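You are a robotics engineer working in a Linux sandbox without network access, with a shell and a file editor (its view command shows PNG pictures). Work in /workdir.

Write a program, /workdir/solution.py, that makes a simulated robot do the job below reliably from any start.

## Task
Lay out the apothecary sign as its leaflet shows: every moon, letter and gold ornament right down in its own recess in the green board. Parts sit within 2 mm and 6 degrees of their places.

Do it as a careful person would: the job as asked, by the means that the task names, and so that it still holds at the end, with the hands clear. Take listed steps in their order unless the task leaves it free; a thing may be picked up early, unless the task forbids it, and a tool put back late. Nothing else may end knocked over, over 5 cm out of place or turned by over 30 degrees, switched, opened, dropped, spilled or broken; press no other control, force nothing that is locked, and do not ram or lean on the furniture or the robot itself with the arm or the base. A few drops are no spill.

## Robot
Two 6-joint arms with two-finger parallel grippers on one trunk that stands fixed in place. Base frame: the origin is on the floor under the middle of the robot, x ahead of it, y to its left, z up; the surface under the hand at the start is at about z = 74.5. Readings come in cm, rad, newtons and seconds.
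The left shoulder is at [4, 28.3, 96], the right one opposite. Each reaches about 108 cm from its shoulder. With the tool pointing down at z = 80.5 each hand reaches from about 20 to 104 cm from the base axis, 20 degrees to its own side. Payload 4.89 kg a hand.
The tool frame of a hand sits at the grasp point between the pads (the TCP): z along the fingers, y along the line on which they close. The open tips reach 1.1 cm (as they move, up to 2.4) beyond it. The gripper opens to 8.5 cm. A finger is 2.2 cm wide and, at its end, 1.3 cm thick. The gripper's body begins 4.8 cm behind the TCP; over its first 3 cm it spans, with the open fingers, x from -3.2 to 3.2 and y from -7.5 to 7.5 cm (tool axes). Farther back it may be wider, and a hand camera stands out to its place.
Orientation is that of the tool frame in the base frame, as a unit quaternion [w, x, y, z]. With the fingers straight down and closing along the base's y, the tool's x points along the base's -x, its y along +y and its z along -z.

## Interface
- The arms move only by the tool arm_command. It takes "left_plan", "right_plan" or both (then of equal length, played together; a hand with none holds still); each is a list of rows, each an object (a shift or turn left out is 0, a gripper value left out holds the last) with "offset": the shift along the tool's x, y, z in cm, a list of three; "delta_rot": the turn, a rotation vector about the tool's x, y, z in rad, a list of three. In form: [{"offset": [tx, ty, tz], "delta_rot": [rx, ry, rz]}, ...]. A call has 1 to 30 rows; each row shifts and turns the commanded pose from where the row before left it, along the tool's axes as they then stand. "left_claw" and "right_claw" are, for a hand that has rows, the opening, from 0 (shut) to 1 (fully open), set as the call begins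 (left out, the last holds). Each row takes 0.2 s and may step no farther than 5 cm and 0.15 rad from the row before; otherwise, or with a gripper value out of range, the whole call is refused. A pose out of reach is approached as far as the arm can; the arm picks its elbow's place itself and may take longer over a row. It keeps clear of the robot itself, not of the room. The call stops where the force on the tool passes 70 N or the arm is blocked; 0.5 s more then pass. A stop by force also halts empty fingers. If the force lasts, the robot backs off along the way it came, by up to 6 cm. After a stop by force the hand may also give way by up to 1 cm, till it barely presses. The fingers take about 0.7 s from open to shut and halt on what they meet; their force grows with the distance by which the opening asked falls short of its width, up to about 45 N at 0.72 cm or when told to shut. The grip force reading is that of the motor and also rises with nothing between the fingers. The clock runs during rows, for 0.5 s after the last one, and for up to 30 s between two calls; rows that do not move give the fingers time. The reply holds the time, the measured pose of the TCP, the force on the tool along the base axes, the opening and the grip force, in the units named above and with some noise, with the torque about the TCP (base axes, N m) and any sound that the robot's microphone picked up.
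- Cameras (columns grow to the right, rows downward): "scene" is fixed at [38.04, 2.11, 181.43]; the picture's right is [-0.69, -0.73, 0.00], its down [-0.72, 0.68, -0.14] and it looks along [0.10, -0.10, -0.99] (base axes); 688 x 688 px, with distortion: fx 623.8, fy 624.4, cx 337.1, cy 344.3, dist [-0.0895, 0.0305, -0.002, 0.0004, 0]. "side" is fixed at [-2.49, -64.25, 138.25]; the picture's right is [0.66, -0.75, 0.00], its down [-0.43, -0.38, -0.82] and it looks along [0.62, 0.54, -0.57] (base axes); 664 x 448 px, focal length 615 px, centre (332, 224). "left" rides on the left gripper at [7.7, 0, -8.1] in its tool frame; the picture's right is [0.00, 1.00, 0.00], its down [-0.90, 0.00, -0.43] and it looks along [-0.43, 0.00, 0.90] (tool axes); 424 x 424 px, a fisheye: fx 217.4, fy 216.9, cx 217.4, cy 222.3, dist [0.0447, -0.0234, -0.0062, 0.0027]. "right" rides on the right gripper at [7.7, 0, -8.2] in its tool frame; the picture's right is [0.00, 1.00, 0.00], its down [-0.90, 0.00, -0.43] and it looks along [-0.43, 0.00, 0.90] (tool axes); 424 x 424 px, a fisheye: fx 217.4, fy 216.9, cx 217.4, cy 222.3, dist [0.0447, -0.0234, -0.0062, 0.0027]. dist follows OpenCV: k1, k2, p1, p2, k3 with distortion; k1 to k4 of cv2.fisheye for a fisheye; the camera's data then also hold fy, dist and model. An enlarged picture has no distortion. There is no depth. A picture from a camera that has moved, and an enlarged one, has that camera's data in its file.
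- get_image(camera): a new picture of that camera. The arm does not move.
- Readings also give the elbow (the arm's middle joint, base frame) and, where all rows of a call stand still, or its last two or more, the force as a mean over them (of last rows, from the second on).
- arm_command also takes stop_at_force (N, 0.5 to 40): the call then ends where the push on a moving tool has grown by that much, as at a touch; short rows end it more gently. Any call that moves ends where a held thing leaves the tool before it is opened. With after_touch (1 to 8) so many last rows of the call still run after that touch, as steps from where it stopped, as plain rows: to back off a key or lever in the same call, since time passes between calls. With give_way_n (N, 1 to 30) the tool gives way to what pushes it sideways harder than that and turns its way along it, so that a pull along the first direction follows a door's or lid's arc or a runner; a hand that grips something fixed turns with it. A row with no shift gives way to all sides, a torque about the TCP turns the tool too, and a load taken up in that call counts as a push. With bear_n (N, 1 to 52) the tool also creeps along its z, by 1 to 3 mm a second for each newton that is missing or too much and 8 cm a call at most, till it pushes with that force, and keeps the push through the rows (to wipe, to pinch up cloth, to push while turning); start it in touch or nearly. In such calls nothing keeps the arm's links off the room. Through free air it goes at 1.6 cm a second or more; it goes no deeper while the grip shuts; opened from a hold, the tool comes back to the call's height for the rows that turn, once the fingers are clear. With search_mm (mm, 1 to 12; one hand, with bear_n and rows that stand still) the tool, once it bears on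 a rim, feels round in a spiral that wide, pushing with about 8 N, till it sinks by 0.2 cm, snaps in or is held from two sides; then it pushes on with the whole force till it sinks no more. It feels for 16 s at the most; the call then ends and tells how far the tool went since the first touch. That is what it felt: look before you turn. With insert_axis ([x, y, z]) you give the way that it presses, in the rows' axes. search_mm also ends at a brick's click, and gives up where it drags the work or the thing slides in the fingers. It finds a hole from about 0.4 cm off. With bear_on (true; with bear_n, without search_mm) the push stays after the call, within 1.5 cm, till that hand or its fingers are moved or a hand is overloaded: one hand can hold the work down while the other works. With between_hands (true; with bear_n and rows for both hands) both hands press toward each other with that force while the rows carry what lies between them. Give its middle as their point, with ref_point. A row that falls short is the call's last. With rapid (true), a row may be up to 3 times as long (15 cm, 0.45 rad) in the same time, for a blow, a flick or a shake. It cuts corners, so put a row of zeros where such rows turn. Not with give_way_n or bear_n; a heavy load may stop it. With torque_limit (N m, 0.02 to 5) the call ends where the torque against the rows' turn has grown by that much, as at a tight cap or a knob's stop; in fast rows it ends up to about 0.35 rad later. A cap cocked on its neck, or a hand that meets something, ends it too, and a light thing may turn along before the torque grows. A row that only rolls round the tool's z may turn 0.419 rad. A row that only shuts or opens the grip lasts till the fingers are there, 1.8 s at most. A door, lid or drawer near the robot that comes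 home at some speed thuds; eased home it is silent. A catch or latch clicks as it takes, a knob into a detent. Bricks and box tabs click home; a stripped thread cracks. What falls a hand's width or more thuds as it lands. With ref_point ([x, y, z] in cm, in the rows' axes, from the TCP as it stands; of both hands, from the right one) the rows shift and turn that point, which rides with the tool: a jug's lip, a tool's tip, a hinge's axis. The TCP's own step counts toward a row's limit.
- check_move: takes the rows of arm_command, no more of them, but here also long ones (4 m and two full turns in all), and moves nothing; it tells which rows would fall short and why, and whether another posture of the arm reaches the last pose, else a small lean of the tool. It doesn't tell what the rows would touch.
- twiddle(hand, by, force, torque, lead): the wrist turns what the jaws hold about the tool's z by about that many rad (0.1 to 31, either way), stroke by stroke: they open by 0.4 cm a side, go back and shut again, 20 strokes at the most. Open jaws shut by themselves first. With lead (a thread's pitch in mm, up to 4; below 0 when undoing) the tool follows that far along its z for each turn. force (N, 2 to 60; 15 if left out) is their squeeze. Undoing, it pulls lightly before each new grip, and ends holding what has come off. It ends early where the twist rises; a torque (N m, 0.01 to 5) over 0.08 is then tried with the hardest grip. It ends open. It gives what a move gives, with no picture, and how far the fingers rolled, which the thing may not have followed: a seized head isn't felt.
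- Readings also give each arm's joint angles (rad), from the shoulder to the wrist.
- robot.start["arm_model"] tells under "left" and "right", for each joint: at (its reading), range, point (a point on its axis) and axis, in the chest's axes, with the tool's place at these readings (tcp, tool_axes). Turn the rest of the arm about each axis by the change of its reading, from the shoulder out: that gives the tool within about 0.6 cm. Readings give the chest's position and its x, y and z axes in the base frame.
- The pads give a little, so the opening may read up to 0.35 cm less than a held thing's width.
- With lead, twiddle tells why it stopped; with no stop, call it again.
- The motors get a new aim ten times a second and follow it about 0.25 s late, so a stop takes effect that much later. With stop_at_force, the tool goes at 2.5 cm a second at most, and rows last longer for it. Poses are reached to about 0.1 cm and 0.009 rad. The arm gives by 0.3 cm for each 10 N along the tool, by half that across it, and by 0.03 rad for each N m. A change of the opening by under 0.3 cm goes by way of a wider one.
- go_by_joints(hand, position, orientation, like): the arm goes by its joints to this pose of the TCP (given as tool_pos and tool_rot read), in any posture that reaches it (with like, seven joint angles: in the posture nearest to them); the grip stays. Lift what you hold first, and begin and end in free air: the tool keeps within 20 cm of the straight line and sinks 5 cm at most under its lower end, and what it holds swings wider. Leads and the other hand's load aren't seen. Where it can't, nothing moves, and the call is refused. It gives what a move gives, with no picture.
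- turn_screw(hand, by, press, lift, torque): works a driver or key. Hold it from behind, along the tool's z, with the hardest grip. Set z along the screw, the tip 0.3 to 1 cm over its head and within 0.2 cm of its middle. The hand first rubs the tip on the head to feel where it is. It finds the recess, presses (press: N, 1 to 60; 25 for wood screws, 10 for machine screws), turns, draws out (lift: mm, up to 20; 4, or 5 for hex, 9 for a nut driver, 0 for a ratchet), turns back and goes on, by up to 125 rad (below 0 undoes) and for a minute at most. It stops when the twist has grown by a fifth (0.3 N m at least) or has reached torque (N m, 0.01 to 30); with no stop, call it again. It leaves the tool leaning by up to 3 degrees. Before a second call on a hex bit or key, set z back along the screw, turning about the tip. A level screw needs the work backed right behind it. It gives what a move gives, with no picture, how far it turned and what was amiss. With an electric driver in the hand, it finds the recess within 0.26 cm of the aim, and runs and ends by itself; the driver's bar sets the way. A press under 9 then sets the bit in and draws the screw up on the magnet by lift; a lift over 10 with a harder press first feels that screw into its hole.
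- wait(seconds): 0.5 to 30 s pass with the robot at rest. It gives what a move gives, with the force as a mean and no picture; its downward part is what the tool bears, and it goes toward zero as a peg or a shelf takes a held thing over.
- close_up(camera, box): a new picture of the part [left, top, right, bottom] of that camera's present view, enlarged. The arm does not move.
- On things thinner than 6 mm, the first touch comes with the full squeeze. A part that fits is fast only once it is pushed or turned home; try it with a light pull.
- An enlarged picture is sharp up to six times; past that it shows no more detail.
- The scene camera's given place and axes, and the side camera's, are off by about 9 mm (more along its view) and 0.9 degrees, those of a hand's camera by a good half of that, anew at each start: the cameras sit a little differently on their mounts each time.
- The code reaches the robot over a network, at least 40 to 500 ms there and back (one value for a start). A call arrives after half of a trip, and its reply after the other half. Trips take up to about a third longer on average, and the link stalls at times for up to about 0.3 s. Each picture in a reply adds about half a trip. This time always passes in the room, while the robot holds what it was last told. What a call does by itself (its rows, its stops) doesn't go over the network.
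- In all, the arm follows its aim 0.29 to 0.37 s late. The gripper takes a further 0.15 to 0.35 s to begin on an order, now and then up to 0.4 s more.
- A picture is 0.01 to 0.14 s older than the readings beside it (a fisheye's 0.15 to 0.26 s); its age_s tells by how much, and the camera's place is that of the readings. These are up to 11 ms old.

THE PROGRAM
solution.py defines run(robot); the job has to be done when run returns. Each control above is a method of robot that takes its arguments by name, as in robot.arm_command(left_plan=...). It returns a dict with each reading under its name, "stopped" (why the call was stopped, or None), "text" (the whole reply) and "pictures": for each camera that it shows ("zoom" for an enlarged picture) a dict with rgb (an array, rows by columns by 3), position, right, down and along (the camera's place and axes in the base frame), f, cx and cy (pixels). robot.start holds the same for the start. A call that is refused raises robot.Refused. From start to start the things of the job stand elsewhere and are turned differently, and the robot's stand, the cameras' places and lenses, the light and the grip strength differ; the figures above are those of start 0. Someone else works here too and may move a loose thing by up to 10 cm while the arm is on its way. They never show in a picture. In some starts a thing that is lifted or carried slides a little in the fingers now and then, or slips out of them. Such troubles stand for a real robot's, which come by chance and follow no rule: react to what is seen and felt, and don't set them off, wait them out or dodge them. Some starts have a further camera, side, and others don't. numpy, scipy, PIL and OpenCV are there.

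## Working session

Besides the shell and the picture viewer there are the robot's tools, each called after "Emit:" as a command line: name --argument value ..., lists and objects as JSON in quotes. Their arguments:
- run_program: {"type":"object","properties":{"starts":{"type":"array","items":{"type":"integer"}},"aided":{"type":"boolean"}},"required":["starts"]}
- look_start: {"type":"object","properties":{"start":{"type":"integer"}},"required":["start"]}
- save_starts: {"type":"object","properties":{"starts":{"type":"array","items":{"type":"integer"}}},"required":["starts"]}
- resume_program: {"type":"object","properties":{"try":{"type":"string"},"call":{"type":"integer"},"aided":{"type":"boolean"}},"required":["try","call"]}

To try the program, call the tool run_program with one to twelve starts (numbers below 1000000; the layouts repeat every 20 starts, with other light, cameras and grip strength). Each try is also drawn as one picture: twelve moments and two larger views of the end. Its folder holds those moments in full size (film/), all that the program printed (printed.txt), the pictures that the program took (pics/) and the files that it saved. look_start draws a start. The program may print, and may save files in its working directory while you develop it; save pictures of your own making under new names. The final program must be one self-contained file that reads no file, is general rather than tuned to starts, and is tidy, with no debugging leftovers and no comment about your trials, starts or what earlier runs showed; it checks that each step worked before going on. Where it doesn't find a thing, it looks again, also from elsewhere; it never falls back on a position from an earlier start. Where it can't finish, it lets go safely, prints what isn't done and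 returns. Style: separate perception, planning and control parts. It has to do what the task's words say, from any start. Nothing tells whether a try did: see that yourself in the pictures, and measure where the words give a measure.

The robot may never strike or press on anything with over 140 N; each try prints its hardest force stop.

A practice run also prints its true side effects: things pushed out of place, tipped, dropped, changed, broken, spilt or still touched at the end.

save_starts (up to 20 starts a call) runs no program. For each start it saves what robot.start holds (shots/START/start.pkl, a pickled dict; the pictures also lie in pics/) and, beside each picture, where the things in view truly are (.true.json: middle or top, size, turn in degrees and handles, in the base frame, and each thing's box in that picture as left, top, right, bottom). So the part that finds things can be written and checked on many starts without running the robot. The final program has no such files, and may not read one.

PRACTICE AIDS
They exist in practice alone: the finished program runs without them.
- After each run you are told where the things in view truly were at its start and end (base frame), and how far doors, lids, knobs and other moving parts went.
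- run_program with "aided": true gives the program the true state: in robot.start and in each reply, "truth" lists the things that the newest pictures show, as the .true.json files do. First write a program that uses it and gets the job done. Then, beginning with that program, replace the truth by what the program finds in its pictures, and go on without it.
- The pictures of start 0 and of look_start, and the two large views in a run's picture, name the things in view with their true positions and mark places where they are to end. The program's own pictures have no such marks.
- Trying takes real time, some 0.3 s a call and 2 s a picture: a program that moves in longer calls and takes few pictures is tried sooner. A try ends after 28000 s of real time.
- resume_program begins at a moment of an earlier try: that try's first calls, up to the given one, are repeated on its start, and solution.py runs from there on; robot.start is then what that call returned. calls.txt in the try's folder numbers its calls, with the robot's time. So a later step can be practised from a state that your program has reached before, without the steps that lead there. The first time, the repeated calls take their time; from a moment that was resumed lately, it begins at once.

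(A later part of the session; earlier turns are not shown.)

```bash
cd /workdir && sed -n 150,270p src/10_kit.py | cut -c1-150; cat src/20_see.py
```

```text
    name: str
    outline: np.ndarray
    holes: list = field(default_factory=list)
    period: float = 2 * np.pi  # the least turn after which it looks the same; 0 if round
    gold: bool = False

    @property
    def height(self):
        """The height of the upright walls."""
        return 1.2 if self.gold else 1.3

    @property
    def top(self):
        """The height with any relief."""
        return 1.5 if self.gold else 1.3

    @property
    def radius(self):
        return float(np.linalg.norm(self.outline, axis=1).max())

    @property
    def perimeter(self):
        return sum(cv2.arcLength(np.float32(loop), True) for loop in [self.outline] + self.holes)


FULL = Shape("full moon", moon_outline(1), period=0)
GIBBOUS = Shape("gibbous moon", moon_outline(0.5))
HALF = Shape("half moon", moon_outline(0))
THICK = Shape("thick crescent", moon_outline(-0.25))
CRESCENT = Shape("crescent", moon_outline(-0.455))
THIN = Shape("thin crescent", moon_outline(-0.64))
A = Shape("letter A", points_of("""
    -149,-152 -114,-165 -84,-165 -55,-86 55,-86 84,-165 114,-165 149,-152 31,165 -31,165"""),
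          [points_of("0,56 28,-18 -28,-18")])
E = Shape("letter E", points_of("""
    -125,-165 125,-165 125,-99 -59,-99 -59,-33 88,-33 88,33 -59,33 -59,99 125,99 125,165
    -125,165"""))
F = Shape("letter F", points_of("""
    -125,-165 -59,-165 -59,-33 88,-33 88,33 -59,33 -59,99 125,99 125,165 -125,165"""))
I = Shape("letter I", points_of("""
    -85,-165 85,-165 85,-99 33,-99 33,99 85,99 85,165 -85,165 -85,99 -33,99 -33,-99 -85,-99"""),
          period=np.pi)
R = Shape("letter R", points_of("""
    -130,-165 -64,-165 -64,-43 -33,-43 72,-165 99,-165 130,-138 130,-131 44,-32 80,-6 102,24
    110,60 102,98 79,129 49,149 8,165 -130,165"""),
          [points_of("-64,99 -2,98 32,84 43,62 32,38 -2,24 -64,23")])
S = Shape("letter S", points_of("""
    -77,130 -112,88 -102,40 -52,-13 29,-47 67,-73 54,-86 24,-102 -21,-92 -103,-57 -129,-118
    -33,-160 9,-166 54,-152 95,-126 129,-89 122,-42 73,7 -13,43 -40,69 -15,86 9,94 99,62
    125,121 41,162 -2,166"""))
CREST = Shape("gold crest", points_of("""
    -386,-133 -377,-190 -359,-208 350,-250 368,-242 379,-228 386,-208 385,-166 355,-95 183,115
    74,219 39,243 5,250 -40,241 -176,142 -334,-34 -369,-88"""), gold=True)
LEFT_SCROLL = Shape("left gold scroll", points_of("""
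    293,197 247,237 212,248 -79,221 -116,195 -175,131 -276,-77 -293,-134 -309,-207 -294,-231
    -254,-248 -219,-245 -138,-212 42,-111 259,42 293,76 306,105 309,129 307,163"""), gold=True)
RIGHT_SCROLL = Shape("right gold scroll", points_of("""
    -284,207 -309,160 -310,119 -300,87 -273,53 -240,28 -25,-123 141,-213 224,-246 248,-248
    283,-237 305,-222 310,-197 308,-176 231,25 171,139 116,207 75,230 -208,248 -252,233"""),
                     gold=True)


@dataclass(eq=False)
class Seat:
    """A recess: the shape that it takes and where that lies on the board."""
    shape: Shape
    x: float
    y: float

    @property
    def pose(self):
        return level(self.x, self.y, -RECESS_DEPTH, 0)


# The leaflet's steps. Within a step, parts that need room at their sides come first.
STEPS = [
    [Seat(HALF, -2.98, -5.93), Seat(GIBBOUS, -8.18, -6.19), Seat(FULL, -12.98, -6.72)],
    [Seat(THIN, 12.58, -6.77), Seat(CRESCENT, 7.44, -6.22), Seat(THICK, 2.24, -5.95)],
    [Seat(S, 9.86, -0.5), Seat(A, -6.48, -0.5), Seat(E, 5.92, -0.5), Seat(I, 3.13, -0.5),
     Seat(R, 0.26, -0.5), Seat(E, -3.09, -0.5), Seat(F, -9.7, -0.5), Seat(A, 0, 4.3)],
    [Seat(CREST, 0, 9.61), Seat(LEFT_SCROLL, -9.81, 5.47), Seat(RIGHT_SCROLL, 9.82, 5.47)],
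]
SEATS = [seat for step in STEPS for seat in step]
SHAPES = list(dict.fromkeys(seat.shape for seat in SEATS))

_HALF_BOARD = points_of("""
    1800,-1404 1800,-4 1720,120 1580,160 1528,381 1403,600 1257,674 1101,862 880,958 618,960
    507,997 403,1159 204,1257""")
BOARD_OUTLINE = np.concatenate([_HALF_BOARD, [[0, 13.96]], _HALF_BOARD[::-1] * [-1, 1]])
BEADING = [points_of("1610,-1330 1750,-1330 1750,-50 1610,-50") * [side, 1] for side in (1, -1)]
BEADING_HEIGHT = 0.25

# The printed word: its field, and its straight edges (two points each, white on their left).
PRINT_FIELD = points_of("-1400,-1280 1400,-1280 1400,-1020 -1400,-1020")
PRINT = points_of("""
    -1301,-1031 -1385,-1251 -1326,-1164 -1292,-1074 -1328,-1197 -1248,-1197 -1279,-1083
    -1250,-1163 -1152,-1251 -1235,-1031 -1232,-1283 -1137,-1283 -1085,-1059 -1085,-1250
    -1005,-1021 -1105,-1021 -1106,-1283 -991,-1284 -1024,-1144 -1023,-1058 -468,-1053
    -468,-1244 -496,-1282 -375,-1282 -320,-1020 -551,-1021 -404,-1244 -405,-1058 -263,-1053
    -263,-1168 -188,-1020 -283,-1020 -274,-1283 -179,-1282 -116,-1282 -11,-1282 -17,-1020
    -107,-1020 -30,-1245 -30,-1060 47,-1058 47,-1248 225,-1019 35,-1020 34,-1282 239,-1282
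    210,-1258 125,-1260 677,-1029 593,-1248 653,-1161 685,-1076 697,-1077 727,-1157 828,-1248
    744,-1028 755,-1280 840,-1280 894,-1051 894,-1246 872,-1280 978,-1280 991,-1018 886,-1018
    958,-1134 958,-1054 998,-1182 1055,-1270 1112,-1250 1059,-1177 1260,-1020 1150,-1018
    1175,-1054 1242,-1171 1290,-1132 1246,-1054 1217,-1282 1332,-1282 1349,-1052 1304,-1136
    1315,-1169 1377,-1055""").reshape(-1, 2, 2)

# The leaflet is a card that leans back. Its frame is on the table under the middle of its
# lower edge, with y to the back. Its print is given coarsely, from dark (#) to white (.).
LEAFLET_FACE = rigid((0, 0, 0.6), (np.radians(60), 0, 0))
LEAFLET_WIDTH, LEAFLET_HEIGHT = 42.0, 29.7
LEAFLET_PRINT = """
    ....+..+.++.................  .+++++.++++.................  ......++.+.+.++.+.+.++......
    .....+++......+......+......  ............+++++++.........  .........+++++++++++....+...
    ..+##+..+++++++++++++.++++..  .######.+++++++++++++++++#+.  .######.+++++++++++++++++++.
    .....++.+++++++++++++....++.  ..................+++.......  +++++++..........+++++++++..
    ............+.........+.....  .........+####+.....+###+...  ..+++...+#######...#######..
    ..++++..#########.########+.  .++++++.########+.#########.  .++++++.+++#####+.#########.
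    ..................#########.  ..................+++++++++.""".split()

# ======================================================================================
# Perception
# ======================================================================================

LEVEL, UPRIGHT, FREE = [0, 1, 5], [0, 1, 2, 5], [0, 1, 2, 3, 4, 5]  # freedoms of a fit
RED, GREEN, BLUE = range(3)


def camera_pose(picture):
    axes = np.array([picture["right"], picture["down"], picture["along"]], float).T
    return rigid(picture["position"], Rotation.from_matrix(axes).as_rotvec())


def to_pixels(lens, points):
    """Where points, given in a camera's own frame, appear in its picture."""
    depth = np.maximum(points[..., 2], 1e-3)
    x, y = points[..., 0] / depth, points[..., 1] / depth
    r2 = x * x + y * y
    if lens.get("model") == "fisheye":
        r = np.sqrt(r2) + 1e-9
        angle = np.arctan(r)
        gain = angle / r * np.polyval([*lens["dist"][::-1], 1], angle ** 2)
        x, y = x * gain, y * gain
    elif lens.get("model") == "radial":
        k1, k2, p1, p2, k3 = lens["dist"]
        gain = np.polyval([k3, k2, k1, 1], np.minimum(r2, 1))
        x, y = (x * gain + 2 * p1 * x * y + p2 * (r2 + 2 * x * x),
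                y * gain + p1 * (r2 + 2 * y * y) + 2 * p2 * x * y)
    return np.stack([lens["cx"] + lens["f"] * x, lens["cy"] + lens.get("fy", lens["f"]) * y], -1)


class View:
    """A picture and its camera. The error is the camera's true pose in its reported one."""

    def __init__(self, picture, error=np.eye(4)):
        self.lens = picture
        self.reported = camera_pose(picture)
        self.pose = self.reported @ error
        self.rgb = cv2.GaussianBlur(np.asarray(picture["rgb"], np.float32), (0, 0), 0.6)
        self.usable = np.pad(np.ones(np.array(self.rgb.shape[:2]) - 4, np.uint8), 2)

    @property
    def eye(self):
        return self.pose[:3, 3]

    def pixel_size(self, point):
        return float(np.linalg.norm(point - self.eye)) / self.lens["f"]

    def project(self, points):
        pixels = to_pixels(self.lens, carry(inverse(self.pose), points))
        return np.clip(pixels, -1e4, 1e4).astype(np.float32)

    def ignore(self, points):
        """Leave out what is hidden by the body that these points span."""
        cv2.fillConvexPoly(self.usable, cv2.convexHull(self.project(points).astype(np.int32)), 0)

    def sample(self, grid):
        """The colours at a grid of points, and which of the points are seen."""
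        pixels = self.project(grid)
        colours = cv2.remap(self.rgb, pixels, None, cv2.INTER_LINEAR, None, cv2.BORDER_REPLICATE)
        return colours, cv2.remap(self.usable, pixels, None, cv2.INTER_NEAREST) > 0

    def flatten(self, pose, half, cell):
        """The same on a square in the pose's x-y plane: columns along x and rows along y."""
        count = 2 * round(half / cell) + 1
        fine = int(np.clip(round(cell / self.pixel_size(pose[:3, 3]) / 1.5), 1, 4))
        marks = (np.arange(count * fine) - (count * fine - 1) / 2) * cell / fine
        colours, seen = self.sample(carry(pose, np.stack(np.meshgrid(marks, marks), -1)))
        return (cv2.resize(colours, (count, count), interpolation=cv2.INTER_AREA),
                seen.reshape(count, fine, count, fine).all((1, 3)))


def excess(colours, first, second):
    """By what share one colour channel passes another; shade hardly changes that."""
    a, b = colours[..., first], colours[..., second]
    return (a - b) / (a + b + 12)


def ramp(values, low, high):
    return np.clip((values - low) / (high - low), 0, 1)


# ---- Exact poses, by laying a model's edges on those of a picture ---------------------
# A model gives its edges as seen from an eye, and the tones that change across them, in
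# units of the least change that counts. A single tone has to fall in the normal's direction.


class PartEdges:
    """The top edges of a part and, unless a recess may hide it, its foot."""

    def __init__(self, shape, foot=True):
        self.shape = shape
        self.points, self.normals = trace_loops([shape.outline] + shape.holes, 0.06)
        self.footed = foot & (distance_to(shape.outline, self.points) > -1e-6)

    def seen_from(self, eye):
        points, normals, height = self.points, self.normals, self.shape.height
        slope = (eye[:2] - points) / max(eye[2], 1)
        facing = (slope * normals).sum(1)
        foot = self.footed & (facing > 0.15)
        rays = points[foot, None] + slope[foot, None] * np.linspace(0.1, height, 6)[:, None]
        foot[foot] = (distance_to(self.shape.outline, rays) > 0).all(1)
        rings = [(at_height(points[foot], 0), normals[foot])]
        if self.shape.gold:
            clear = facing > -0.55  # at a slant the relief hides the far edge
            rings.append((at_height(points[clear], height - BEVEL), normals[clear]))
        else:
            rings.append((at_height(points, height - BEVEL), normals))
            rings.append((at_height(points - BEVEL * normals, height), normals))
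        points, normals = (np.concatenate(ring) for ring in zip(*rings))
        return points, normals, None

    def tones(self, colours, _):
        if self.shape.gold:
            return excess(colours, RED, GREEN) / 0.008
        return colours / (0.03 * colours.mean((1, 2), keepdims=True) + 0.9)


class BoardEdges:
    """The printed word and the borders of the wooden floors of empty recesses. The outline,
    which shadows blur, is for rough work."""
    WOOD, WHITE, DARK = np.array([[1 / 2, -1 / 2, 0], [1 / 15] * 3, [-1 / 8] * 3])

    def __init__(self, empty, outline=False):
        loops = [seat.shape.outline + [seat.x, seat.y] for seat in empty]
        self.rims = trace_loops(loops, 0.15) if loops else (np.zeros((0, 2)),) * 2
        self.print = trace(PRINT[:, 0], PRINT[:, 1], 0.1)
        self.outline = trace_loops([BOARD_OUTLINE], 0.25) if outline else (np.zeros((0, 2)),) * 2

    def seen_from(self, eye):
        rims, normals = self.rims
        wall_shows = ((eye[:2] - rims) * normals).sum(1) < 0
        far = ((eye[:2] - self.outline[0]) * self.outline[1]).sum(1) < 0
        groups = [
            (np.c_[rims + PLAY * normals, np.where(wall_shows, -RECESS_DEPTH, -BEVEL)], normals),
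            (at_height(self.print[0], 0), self.print[1]),
            (at_height(self.outline[0][far], -BEVEL), self.outline[1][far])]
        colour = np.repeat([self.WOOD, self.WHITE, self.DARK], [len(g[0]) for g in groups], 0)
        return (*(np.concatenate(column) for column in zip(*groups)), colour)

    @staticmethod
    def tones(colours, colour):
        return (colours * colour[:, None]).sum(-1)


@dataclass
class Fit:
    pose: np.ndarray
    quality: float  # how well the picture's edges lie on the model's, 0 to 1
    points: np.ndarray  # the model's edge points in view, in its own frame


def edge_profiles(view, pose, model, offsets):
    """How strong the picture's edges are across the model's, and how a motion moves those."""
    eye = carry(inverse(pose), view.eye)
    points, normals, kind = model.seen_from(eye)
    across = at_height(normals, 0)
    colours, seen = view.sample(carry(pose, points[:, None] + offsets[:, None] * across[:, None]))
    pixels = (offsets[1] - offsets[0]) / view.pixel_size(carry(pose, points.mean(0)))
    steps = gaussian_filter1d(model.tones(colours, kind), max(0.7, 0.5 / pixels), axis=1, order=1)
    steps = np.linalg.norm(steps, axis=-1) if steps.ndim == 3 else np.maximum(-steps, 0)
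    response = steps / (steps.max(1, keepdims=True) + min(pixels, 1))
    rays = points - eye
    across[:, 2] = -(across * rays).sum(1) / rays[:, 2]
    lever = np.c_[across, np.cross(points, across)]
    seen = seen.all(1)
    return points[seen], response[seen], lever[seen]


def align(views, pose, model, freedoms, reach):
    """Move a model, from about this pose, till its edges lie on those in the pictures."""
    finest = max(4 * views[0].pixel_size(pose[:3, 3]), 0.12)
    for reach in [r for r in (reach, reach / 2, reach / 4) if r > 1.3 * finest] + [finest] * 2:
        offsets = np.linspace(-reach, reach, 33)
        profiles = [edge_profiles(view, pose, model, offsets) for view in views]
        points, response, lever = (np.concatenate(column) for column in zip(*profiles))
        if len(points) < 30:
            return Fit(pose, 0.0, points)
        lever, motion = lever[:, freedoms], np.zeros(6)
        for spread in np.geomspace(reach / 2, reach / 5, 12):
            misses = offsets - (lever @ motion[freedoms])[:, None]
            pull = response ** 3 * np.exp(-0.5 * (misses / spread) ** 2)
            stiffness = lever.T @ (lever * pull.sum(1)[:, None]) + 1e-2 * np.eye(len(freedoms))
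            motion[freedoms] += np.linalg.solve(stiffness, lever.T @ (pull * misses).sum(1))
        pose = pose @ rigid(motion[:3], motion[3:])
    return Fit(pose, float(response[:, 15:18].max(1).mean()), points)


def calibrate(views, board, empty):
    """A hand camera's mounting error and the board's pose, from views of the board at several
    turns and tilts of the hand; also by how much the worst view disagrees with them."""
    model = BoardEdges(empty)
    values = np.r_[np.zeros(6), board[:3, 3], yaw_of(board)]

    def misses(values, view, points, pixels):
        camera = view.reported @ rigid(values[:3], values[3:6])
        expected = to_pixels(view.lens, carry(inverse(camera) @ level(*values[6:]), points))
        return (expected - pixels).ravel() * view.pixel_size(board[:3, 3])

    for reach in (1.0, 0.6, 0.3):
        sightings = []
        for view in views:
            view.pose = view.reported @ rigid(values[:3], values[3:6])
            fit = align([view], level(*values[6:]), model, FREE, reach)
            if fit.quality > 0.45:
                points = fit.points[::5]
                sightings.append((view, points, view.project(carry(fit.pose, points))))
        if len(sightings) < 3:
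            break
        values = least_squares(lambda v: np.concatenate([misses(v, *s) for s in sightings]),
                               values, loss="soft_l1", f_scale=0.03, x_scale="jac").x
    spreads = [np.sqrt(np.mean(misses(values, *sighting) ** 2)) for sighting in sightings]
    worst = max(spreads) if len(sightings) == len(views) else np.inf
    return rigid(values[:3], values[3:6]), level(*values[6:]), worst
```

```bash
cd /workdir && cat src/30_find.py src/50_control.py
```

```text
# ---- Finding things without a first guess ---------------------------------------------


def sweep(picture, stencil_at, yaws):
    """Slide a stencil over a picture at each yaw; gives each place's best score and yaw."""
    count, margin = len(picture), len(stencil_at(yaws[0])) // 2
    size = fft.next_fast_len(count + margin, True)

    def spectrum(square):
        channels = np.moveaxis(np.atleast_3d(square), 2, 0).astype(np.float32, order="C")
        return fft.fft(fft.rfft(channels, size, axis=2), size, axis=1)

    whole = spectrum(picture)
    best, best_yaw = np.full((count, count), -np.inf, np.float32), np.zeros((count, count))
    for yaw in yaws:
        scores = fft.irfft2((whole * spectrum(stencil_at(yaw)[::-1, ::-1])).sum(0), (size, size))
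        scores = scores[margin:margin + count, margin:margin + count]
        best_yaw[scores > best] = yaw
        np.maximum(best, scores, out=best)
    return best, best_yaw


def pose_in(frame, cell, scores, yaws, index):
    """The pose that a cell of a sweep stands for."""
    row, column = (np.array(index) - len(scores) // 2) * cell
    return frame @ level(column, row, 0, yaws[tuple(index)])


def paint(polygons, yaw, half, cell):
    """How much of each cell of a square the turned polygons cover."""
    count = 2 * round(half / cell) + 1
    canvas = np.zeros((4 * count,) * 2, np.uint8)
    turned = [carry(level(0, 0, 0, yaw), p)[:, :2] * 4 / cell + 2 * count - 0.5 for p in polygons]
    cv2.fillPoly(canvas, [np.round(p * 16).astype(np.int32) for p in turned], 255, shift=4)
    return cv2.resize(canvas, (count, count), interpolation=cv2.INTER_AREA) / np.float32(255)


def find_board(view, around, half, empty):
    """The board, anywhere in a square about a pose on the level of its top; None if unseen."""
    cell = 0.4
    frame = level(*around[:3, 3], 0)

    def relief(shades, seen):
        seen = seen.astype(np.float32)
        mean = cv2.GaussianBlur(shades * seen, (0, 0), 6) / (cv2.GaussianBlur(seen, (0, 0), 6) + 1e-3)
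        return cv2.GaussianBlur(np.clip(shades - mean, -0.5, 0.5) * seen, (0, 0), 1)

    def stencil_at(yaw):
        light = [seat.shape.outline + [seat.x, seat.y] for seat in SEATS] + [PRINT_FIELD]
        shades = 0.7 * (paint(light, yaw, 27, cell) - paint([BOARD_OUTLINE], yaw, 27, cell))
        return relief(shades, np.ones_like(shades))

    colours, seen = view.flatten(frame, half, cell)
    picture = relief(np.log(colours.mean(-1) + 10), seen)
    scores, yaws = sweep(picture, stencil_at, np.radians(np.arange(0, 360, 4)))
    guess = pose_in(frame, cell, scores, yaws, np.unravel_index(scores.argmax(), scores.shape))
    fit = align([view], guess, BoardEdges(empty, outline=True), UPRIGHT, 1.2)
    return fit.pose if fit.quality > 0.42 else None


def part_cues(colours, seen, gold):
    """For each cell: its edge (as a doubled angle), the edge's strength, and a wrong colour."""
    red, yellow = excess(colours, RED, GREEN), excess(colours, GREEN, BLUE)
    if gold:
        tones = np.dstack([red / 0.008, yellow / 0.05])
        wrong = 1 - cv2.dilate(ramp(red, 0.02, 0.06) * ramp(yellow, 0.2, 0.35), np.ones((3, 3)))
    else:
        tones = np.log(colours + 20) / 0.035
        wrong = np.maximum(ramp(np.hypot(red, yellow), 0.1, 0.2), ramp(-colours.mean(-1), -80, -50))
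    down, across = np.gradient(tones, axis=(0, 1))
    doubled = ((across + 1j * down) ** 2).sum(-1)
    energy = (across ** 2 + down ** 2).sum(-1)
    edge = doubled / (energy + 1) * seen
    return np.dstack([edge.real, edge.imag, np.abs(edge) * (not gold), wrong]).astype(np.float32)


def part_stencil(shape, yaw, cell):
    """Weights for those cues: edges along the outline, and a plain face of the right colour."""
    loops = [shape.outline] + shape.holes
    face = paint(loops, yaw, shape.radius + 2 * cell, cell)
    down, across = np.gradient(cv2.GaussianBlur(face, (0, 0), 0.6))
    edge = (across + 1j * down) ** 2
    core = cv2.distanceTransform(np.uint8(face > 0.5), cv2.DIST_L2, 5) > 2.5 + BEVEL / cell
    edge /= np.abs(edge).sum()
    return np.dstack([edge.real, edge.imag, -0.5 * core / max(core.sum(), 10),
                      -0.5 * face / face.sum()]).astype(np.float32)


@dataclass(eq=False)
class Part:
    shape: Shape
    pose: np.ndarray
    likeness: float = 1.0  # how much of its outline the picture bears out, up to 1

    @property
    def merit(self):
        """Ranks rival readings of a spot: a longer outline borne out as well is the better."""
        return (self.likeness - 0.35) * self.shape.perimeter ** 0.5

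    def outline(self, step=0.25):
        return carry(self.pose, trace_loops([self.shape.outline], step)[0])

    def overlaps(self, other):
        if apart(self.pose, other.pose) > self.shape.radius + other.shape.radius:
            return False
        points = carry(inverse(other.pose), self.outline())[:, :2]
        return apart(self.pose, other.pose) < 1 or distance_to(other.shape.outline, points).min() < 0


def likeness(view, shape, pose):
    cell = max(0.05, view.pixel_size(pose[:3, 3]))
    top = pose @ rigid((0, 0, shape.height - BEVEL))
    if shape.gold:  # its walls are of one colour with its top
        eye = carry(inverse(pose), view.eye)
        foot = shape.outline + (eye[:2] - shape.outline) * shape.height / max(eye[2], 5)
        shape = replace(shape, outline=hull_of(np.concatenate([shape.outline, foot])))
    cues = part_cues(*view.flatten(top, shape.radius + 2 * cell, cell), shape.gold)
    return float((cues * part_stencil(shape, 0, cell)).sum())


def inspect(view, shape, guess, reach, foot=True):
    """The part of this shape that fits the picture best, near a guess and on its level."""
    pose = align([view], guess, PartEdges(shape, foot), LEVEL, reach).pose
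    return Part(shape, pose, likeness(view, shape, pose))


def triangulate(views, shape, guess, reach):
    """The same with any height and tilt, from pictures that were taken from several sides."""
    pose = align(views, guess, PartEdges(shape, foot=False), FREE, reach).pose
    return Part(shape, pose, min(likeness(view, shape, pose) for view in views))


def find_parts(view, frame, half, shapes=SHAPES):
    """All that could be parts standing on the frame's level, in a square about it."""
    cell = 0.18
    flat = view.flatten(frame @ rigid((0, 0, 1.2)), half + 4, cell)
    cues = {gold: cv2.GaussianBlur(part_cues(*flat, gold), (0, 0), 0.6) for gold in (False, True)}
    sweeps = {}
    for shape in shapes:
        yaws = np.arange(0, shape.period or 0.1, 0.4 / shape.radius)
        sweeps[shape] = sweep(cues[shape.gold], lambda yaw: part_stencil(shape, yaw, cell), yaws)
    rival = maximum_filter(np.max([scores for scores, _ in sweeps.values()], 0), round(2 / cell))
    parts = []
    for shape, (scores, yaws) in sweeps.items():
        peaks = (scores == maximum_filter(scores, round(2 / cell))) & (scores > 0.3)
        for index in np.argwhere(peaks & (scores > 0.75 * rival)):
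            guess = pose_in(frame, cell, scores, yaws, index)
            if np.abs((inverse(frame) @ guess)[:2, 3]).max() < half + 1:
                for flip in (0, np.pi) if shape is S else (0,):  # an S is nearly symmetric
                    turned = guess @ level(0, 0, 0, flip)
                    parts.append(inspect(view, shape, turned, 0.6 if shape.gold else 0.3))
    return parts


def sort_out(candidates, wanted, least=0.6):
    """The best readings that do not overlap, with no more of a shape than are wanted."""
    wanted, parts = list(wanted), []
    for part in sorted(candidates, key=lambda part: -part.merit):
        if part.likeness > least and part.shape in wanted and not any(map(part.overlaps, parts)):
            wanted.remove(part.shape)
            parts.append(part)
    return parts


def find_leaflet(view, table):
    """The leaflet's pose, found by its print, or None."""
    shades = np.array([["#+.".index(mark) for mark in row] for row in LEAFLET_PRINT], float)
    rows, columns = (np.indices(shades.shape) + 0.5).reshape(2, -1)
    spots = carry(LEAFLET_FACE, np.c_[(columns / shades.shape[1] - 0.5) * LEAFLET_WIDTH,
                                      (1 - rows / shades.shape[0]) * LEAFLET_HEIGHT])
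    shades = (shades.ravel() - shades.mean()) / shades.std()
    blurred = copy(view)
    blurred.rgb = cv2.GaussianBlur(view.rgb, (0, 0), 0.6 / view.pixel_size(np.array([80, 0, table])))

    def best_of(xs, ys, yaws):
        places = np.stack(np.meshgrid(xs, ys, [table]), -1).reshape(-1, 3)
        found = []
        for yaw in yaws:
            colours, seen = blurred.sample(places[:, None] + carry(level(0, 0, 0, yaw), spots))
            light = colours.mean(-1)
            light = seen * (light - (light * seen).sum(1, keepdims=True) / (seen.sum(1)[:, None] + 1))
            scores = (light * shades).mean(1) / (light.std(1) + 3)
            found.append((scores.max(), *places[scores.argmax(), :2], yaw))
        return max(found)

    _, x, y, yaw = best_of(np.arange(55, 110, 2), np.arange(-45, 46, 2), np.arange(-2.3, -0.8, 0.1))
    steps = np.linspace(-1, 1, 13)
    score, x, y, yaw = best_of(x + 2 * steps, y + 2 * steps, yaw + 0.1 * steps)
    return level(x, y, table, yaw) if score > 0.45 else None

# ======================================================================================
# Control
# ======================================================================================

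FLIP = rigid(turn=(0, np.pi, 0))  # from a hand's frame to its tool frame, and back
ROWS_PER_CALL = 30
POSE_SCATTER = 0.035  # with which the arm reaches a commanded pose


class Camera:
    def __init__(self, robot, name):
        self.robot, self.name = robot, name
        self.lens = robot.start["pictures"][name]
        self.error = np.eye(4)

    def whole(self):
        return View(self.robot.get_image(camera=self.name)["pictures"][self.name], self.error)

    def close_up(self, spot, radius, reported=None):
        """An enlarged view of a level disc; the whole view if the disc is out of it."""
        pose = (camera_pose(self.lens) if reported is None else reported) @ self.error
        pixels = to_pixels(self.lens, carry(inverse(pose), spot + at_height(circle(radius), 0)))
        size = np.array(self.lens["rgb"].shape[1::-1])
        low, high = np.clip(pixels.min(0), 0, size), np.clip(pixels.max(0) + 1, 0, size)
        if (high - low).min() < 20:
            return self.whole()
        reply = self.robot.close_up(camera=self.name, box=[int(edge) for edge in (*low, *high)])
        return View(reply["pictures"]["zoom"], self.error)


class Hand:
    """One arm. Rows are relative to the commanded pose, which is followed here as the aim."""

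    def __init__(self, robot, side):
        self.robot, self.side, self.reply = robot, side, robot.start
        self.bias = np.zeros(3)  # what the readings lack to agree with the pictures' data
        self.camera = Camera(robot, side)
        self.mount = inverse(self.pose) @ camera_pose(self.camera.lens)
        self.aim, self.aim_variance = self.pose, 0.2 ** 2

    def reading(self, name):
        return self.reply[f"{self.side}_{name}"]

    @property
    def pose(self):
        w, x, y, z = self.reading("tool_rot")
        turn = Rotation.from_quat([x, y, z, w]).as_rotvec()
        return rigid(self.reading("tool_pos") + self.bias, turn) @ FLIP

    @property
    def opening(self):
        return float(self.reading("gripper_width"))

    @property
    def force(self):
        return np.array(self.reply.get(f"{self.side}_mean force", self.reading("ft_force")))

    def pose_in(self, view):
        """The pose as a picture's data give it, which is finer than the readings."""
        return view.reported @ inverse(self.mount)

    def learn_mount(self, poses, views):
        """Tell the camera's place from the readings' bias, by views at several turns."""
        cameras = [view.reported for view in views]
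        terms = np.concatenate([np.c_[camera[:3, :3], -np.eye(3, 2)] for camera in cameras])
        gaps = np.concatenate([pose[:3, 3] - camera[:3, 3] for pose, camera in zip(poses, cameras)])
        solution = np.linalg.lstsq(terms, gaps, rcond=None)[0]
        turns = [(inverse(camera) @ pose)[:3, :3] for pose, camera in zip(poses, cameras)]
        self.mount = inverse(rigid(solution[:3], Rotation.from_matrix(turns).mean().as_rotvec()))
        self.bias[:2] += solution[3:]
        self.aim = rigid((*solution[3:], 0)) @ self.aim

    def look(self, spot, radius):
        return self.camera.close_up(np.asarray(spot), radius, self.pose @ self.mount)

    def look_past(self, spot, radius, held=np.zeros((0, 3))):
        """A view without what the gripper, and points of a held part in its frame, hide."""
        view = self.look(spot, radius)
        wide = self.opening / 2 + FINGER_THICKNESS + 0.3
        corners = np.array([(-1.4, wide, -2.7), (1.4, wide, -2.7), (-2.2, wide + 3, 1),
                            (-3.5, 7.5, 4.8), (3.5, 7.5, 4.8)])
        view.ignore(carry(self.pose_in(view), np.concatenate([corners, corners * [1, -1, 1], held])))
        return view

    def command(self, rows, opening=None, **options):
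        if opening is not None:
            options[f"{self.side}_claw"] = float(np.clip(opening / FULL_OPENING, 0, 1))
        self.reply = self.robot.arm_command(**{f"{self.side}_plan": rows}, **options)
        return not self.reply["stopped"]

    def follow(self, poses, opening=None, **options):
        """Go through these poses. True if nothing stopped the hand; it is at rest either way."""
        steps = [inverse(a @ FLIP) @ b @ FLIP for a, b in zip([self.aim] + poses, poses)]
        rows = [{"offset": step[:3, 3].tolist(), "delta_rot": turn_of(step).tolist()}
                for step in steps]
        if all(self.command(rows[first:first + ROWS_PER_CALL], opening, **options)
               for first in range(0, len(rows), ROWS_PER_CALL)):
            return True
        self.reply = self.robot.wait(seconds=0.6)
        return False

    def move(self, *stops, pace=4.0, opening=None):
        """Go through free air, coming to rest at each stop. True if the hand got there."""
        poses = []
        for start, stop in zip((self.aim,) + stops, stops):
            poses += between(self.side, start, stop, pace) + [stop] * 2
        self.follow(poses, opening)
        miss = inverse(stops[-1]) @ self.pose
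        if np.linalg.norm(miss[:3, 3]) > 0.5 or np.linalg.norm(turn_of(miss)) > 0.03:
            self.aim, self.aim_variance = self.pose, 0.1 ** 2
            return False
        self.aim_variance += (0.002 * apart(self.aim, stops[-1])) ** 2 + 0.01 ** 2
        trust = self.aim_variance / (self.aim_variance + POSE_SCATTER ** 2)
        self.aim = stops[-1] @ rigid(trust * miss[:3, 3], 0.25 * turn_of(miss))
        self.aim_variance *= 1 - trust
        return True

    def lower(self, z, force, pace):
        """Go straight down to a height, or till something resists. True if nothing did."""
        goal = raised(self.aim, z - self.aim[2, 3])
        poses = between(self.side, self.aim, goal, pace) + [goal] * 3
        free = self.follow(poses, stop_at_force=force)
        self.aim = goal if free else raised(goal, self.pose[2, 3] - z)
        return free

    def rise(self, z):
        """Go straight up, if the hand is below this height. True if it got there."""
        return self.aim[2, 3] > z - 0.1 or self.move(raised(self.aim, z - self.aim[2, 3]), pace=1.5)

    def grip(self, opening):
        self.command([{}] * 6, opening)
```

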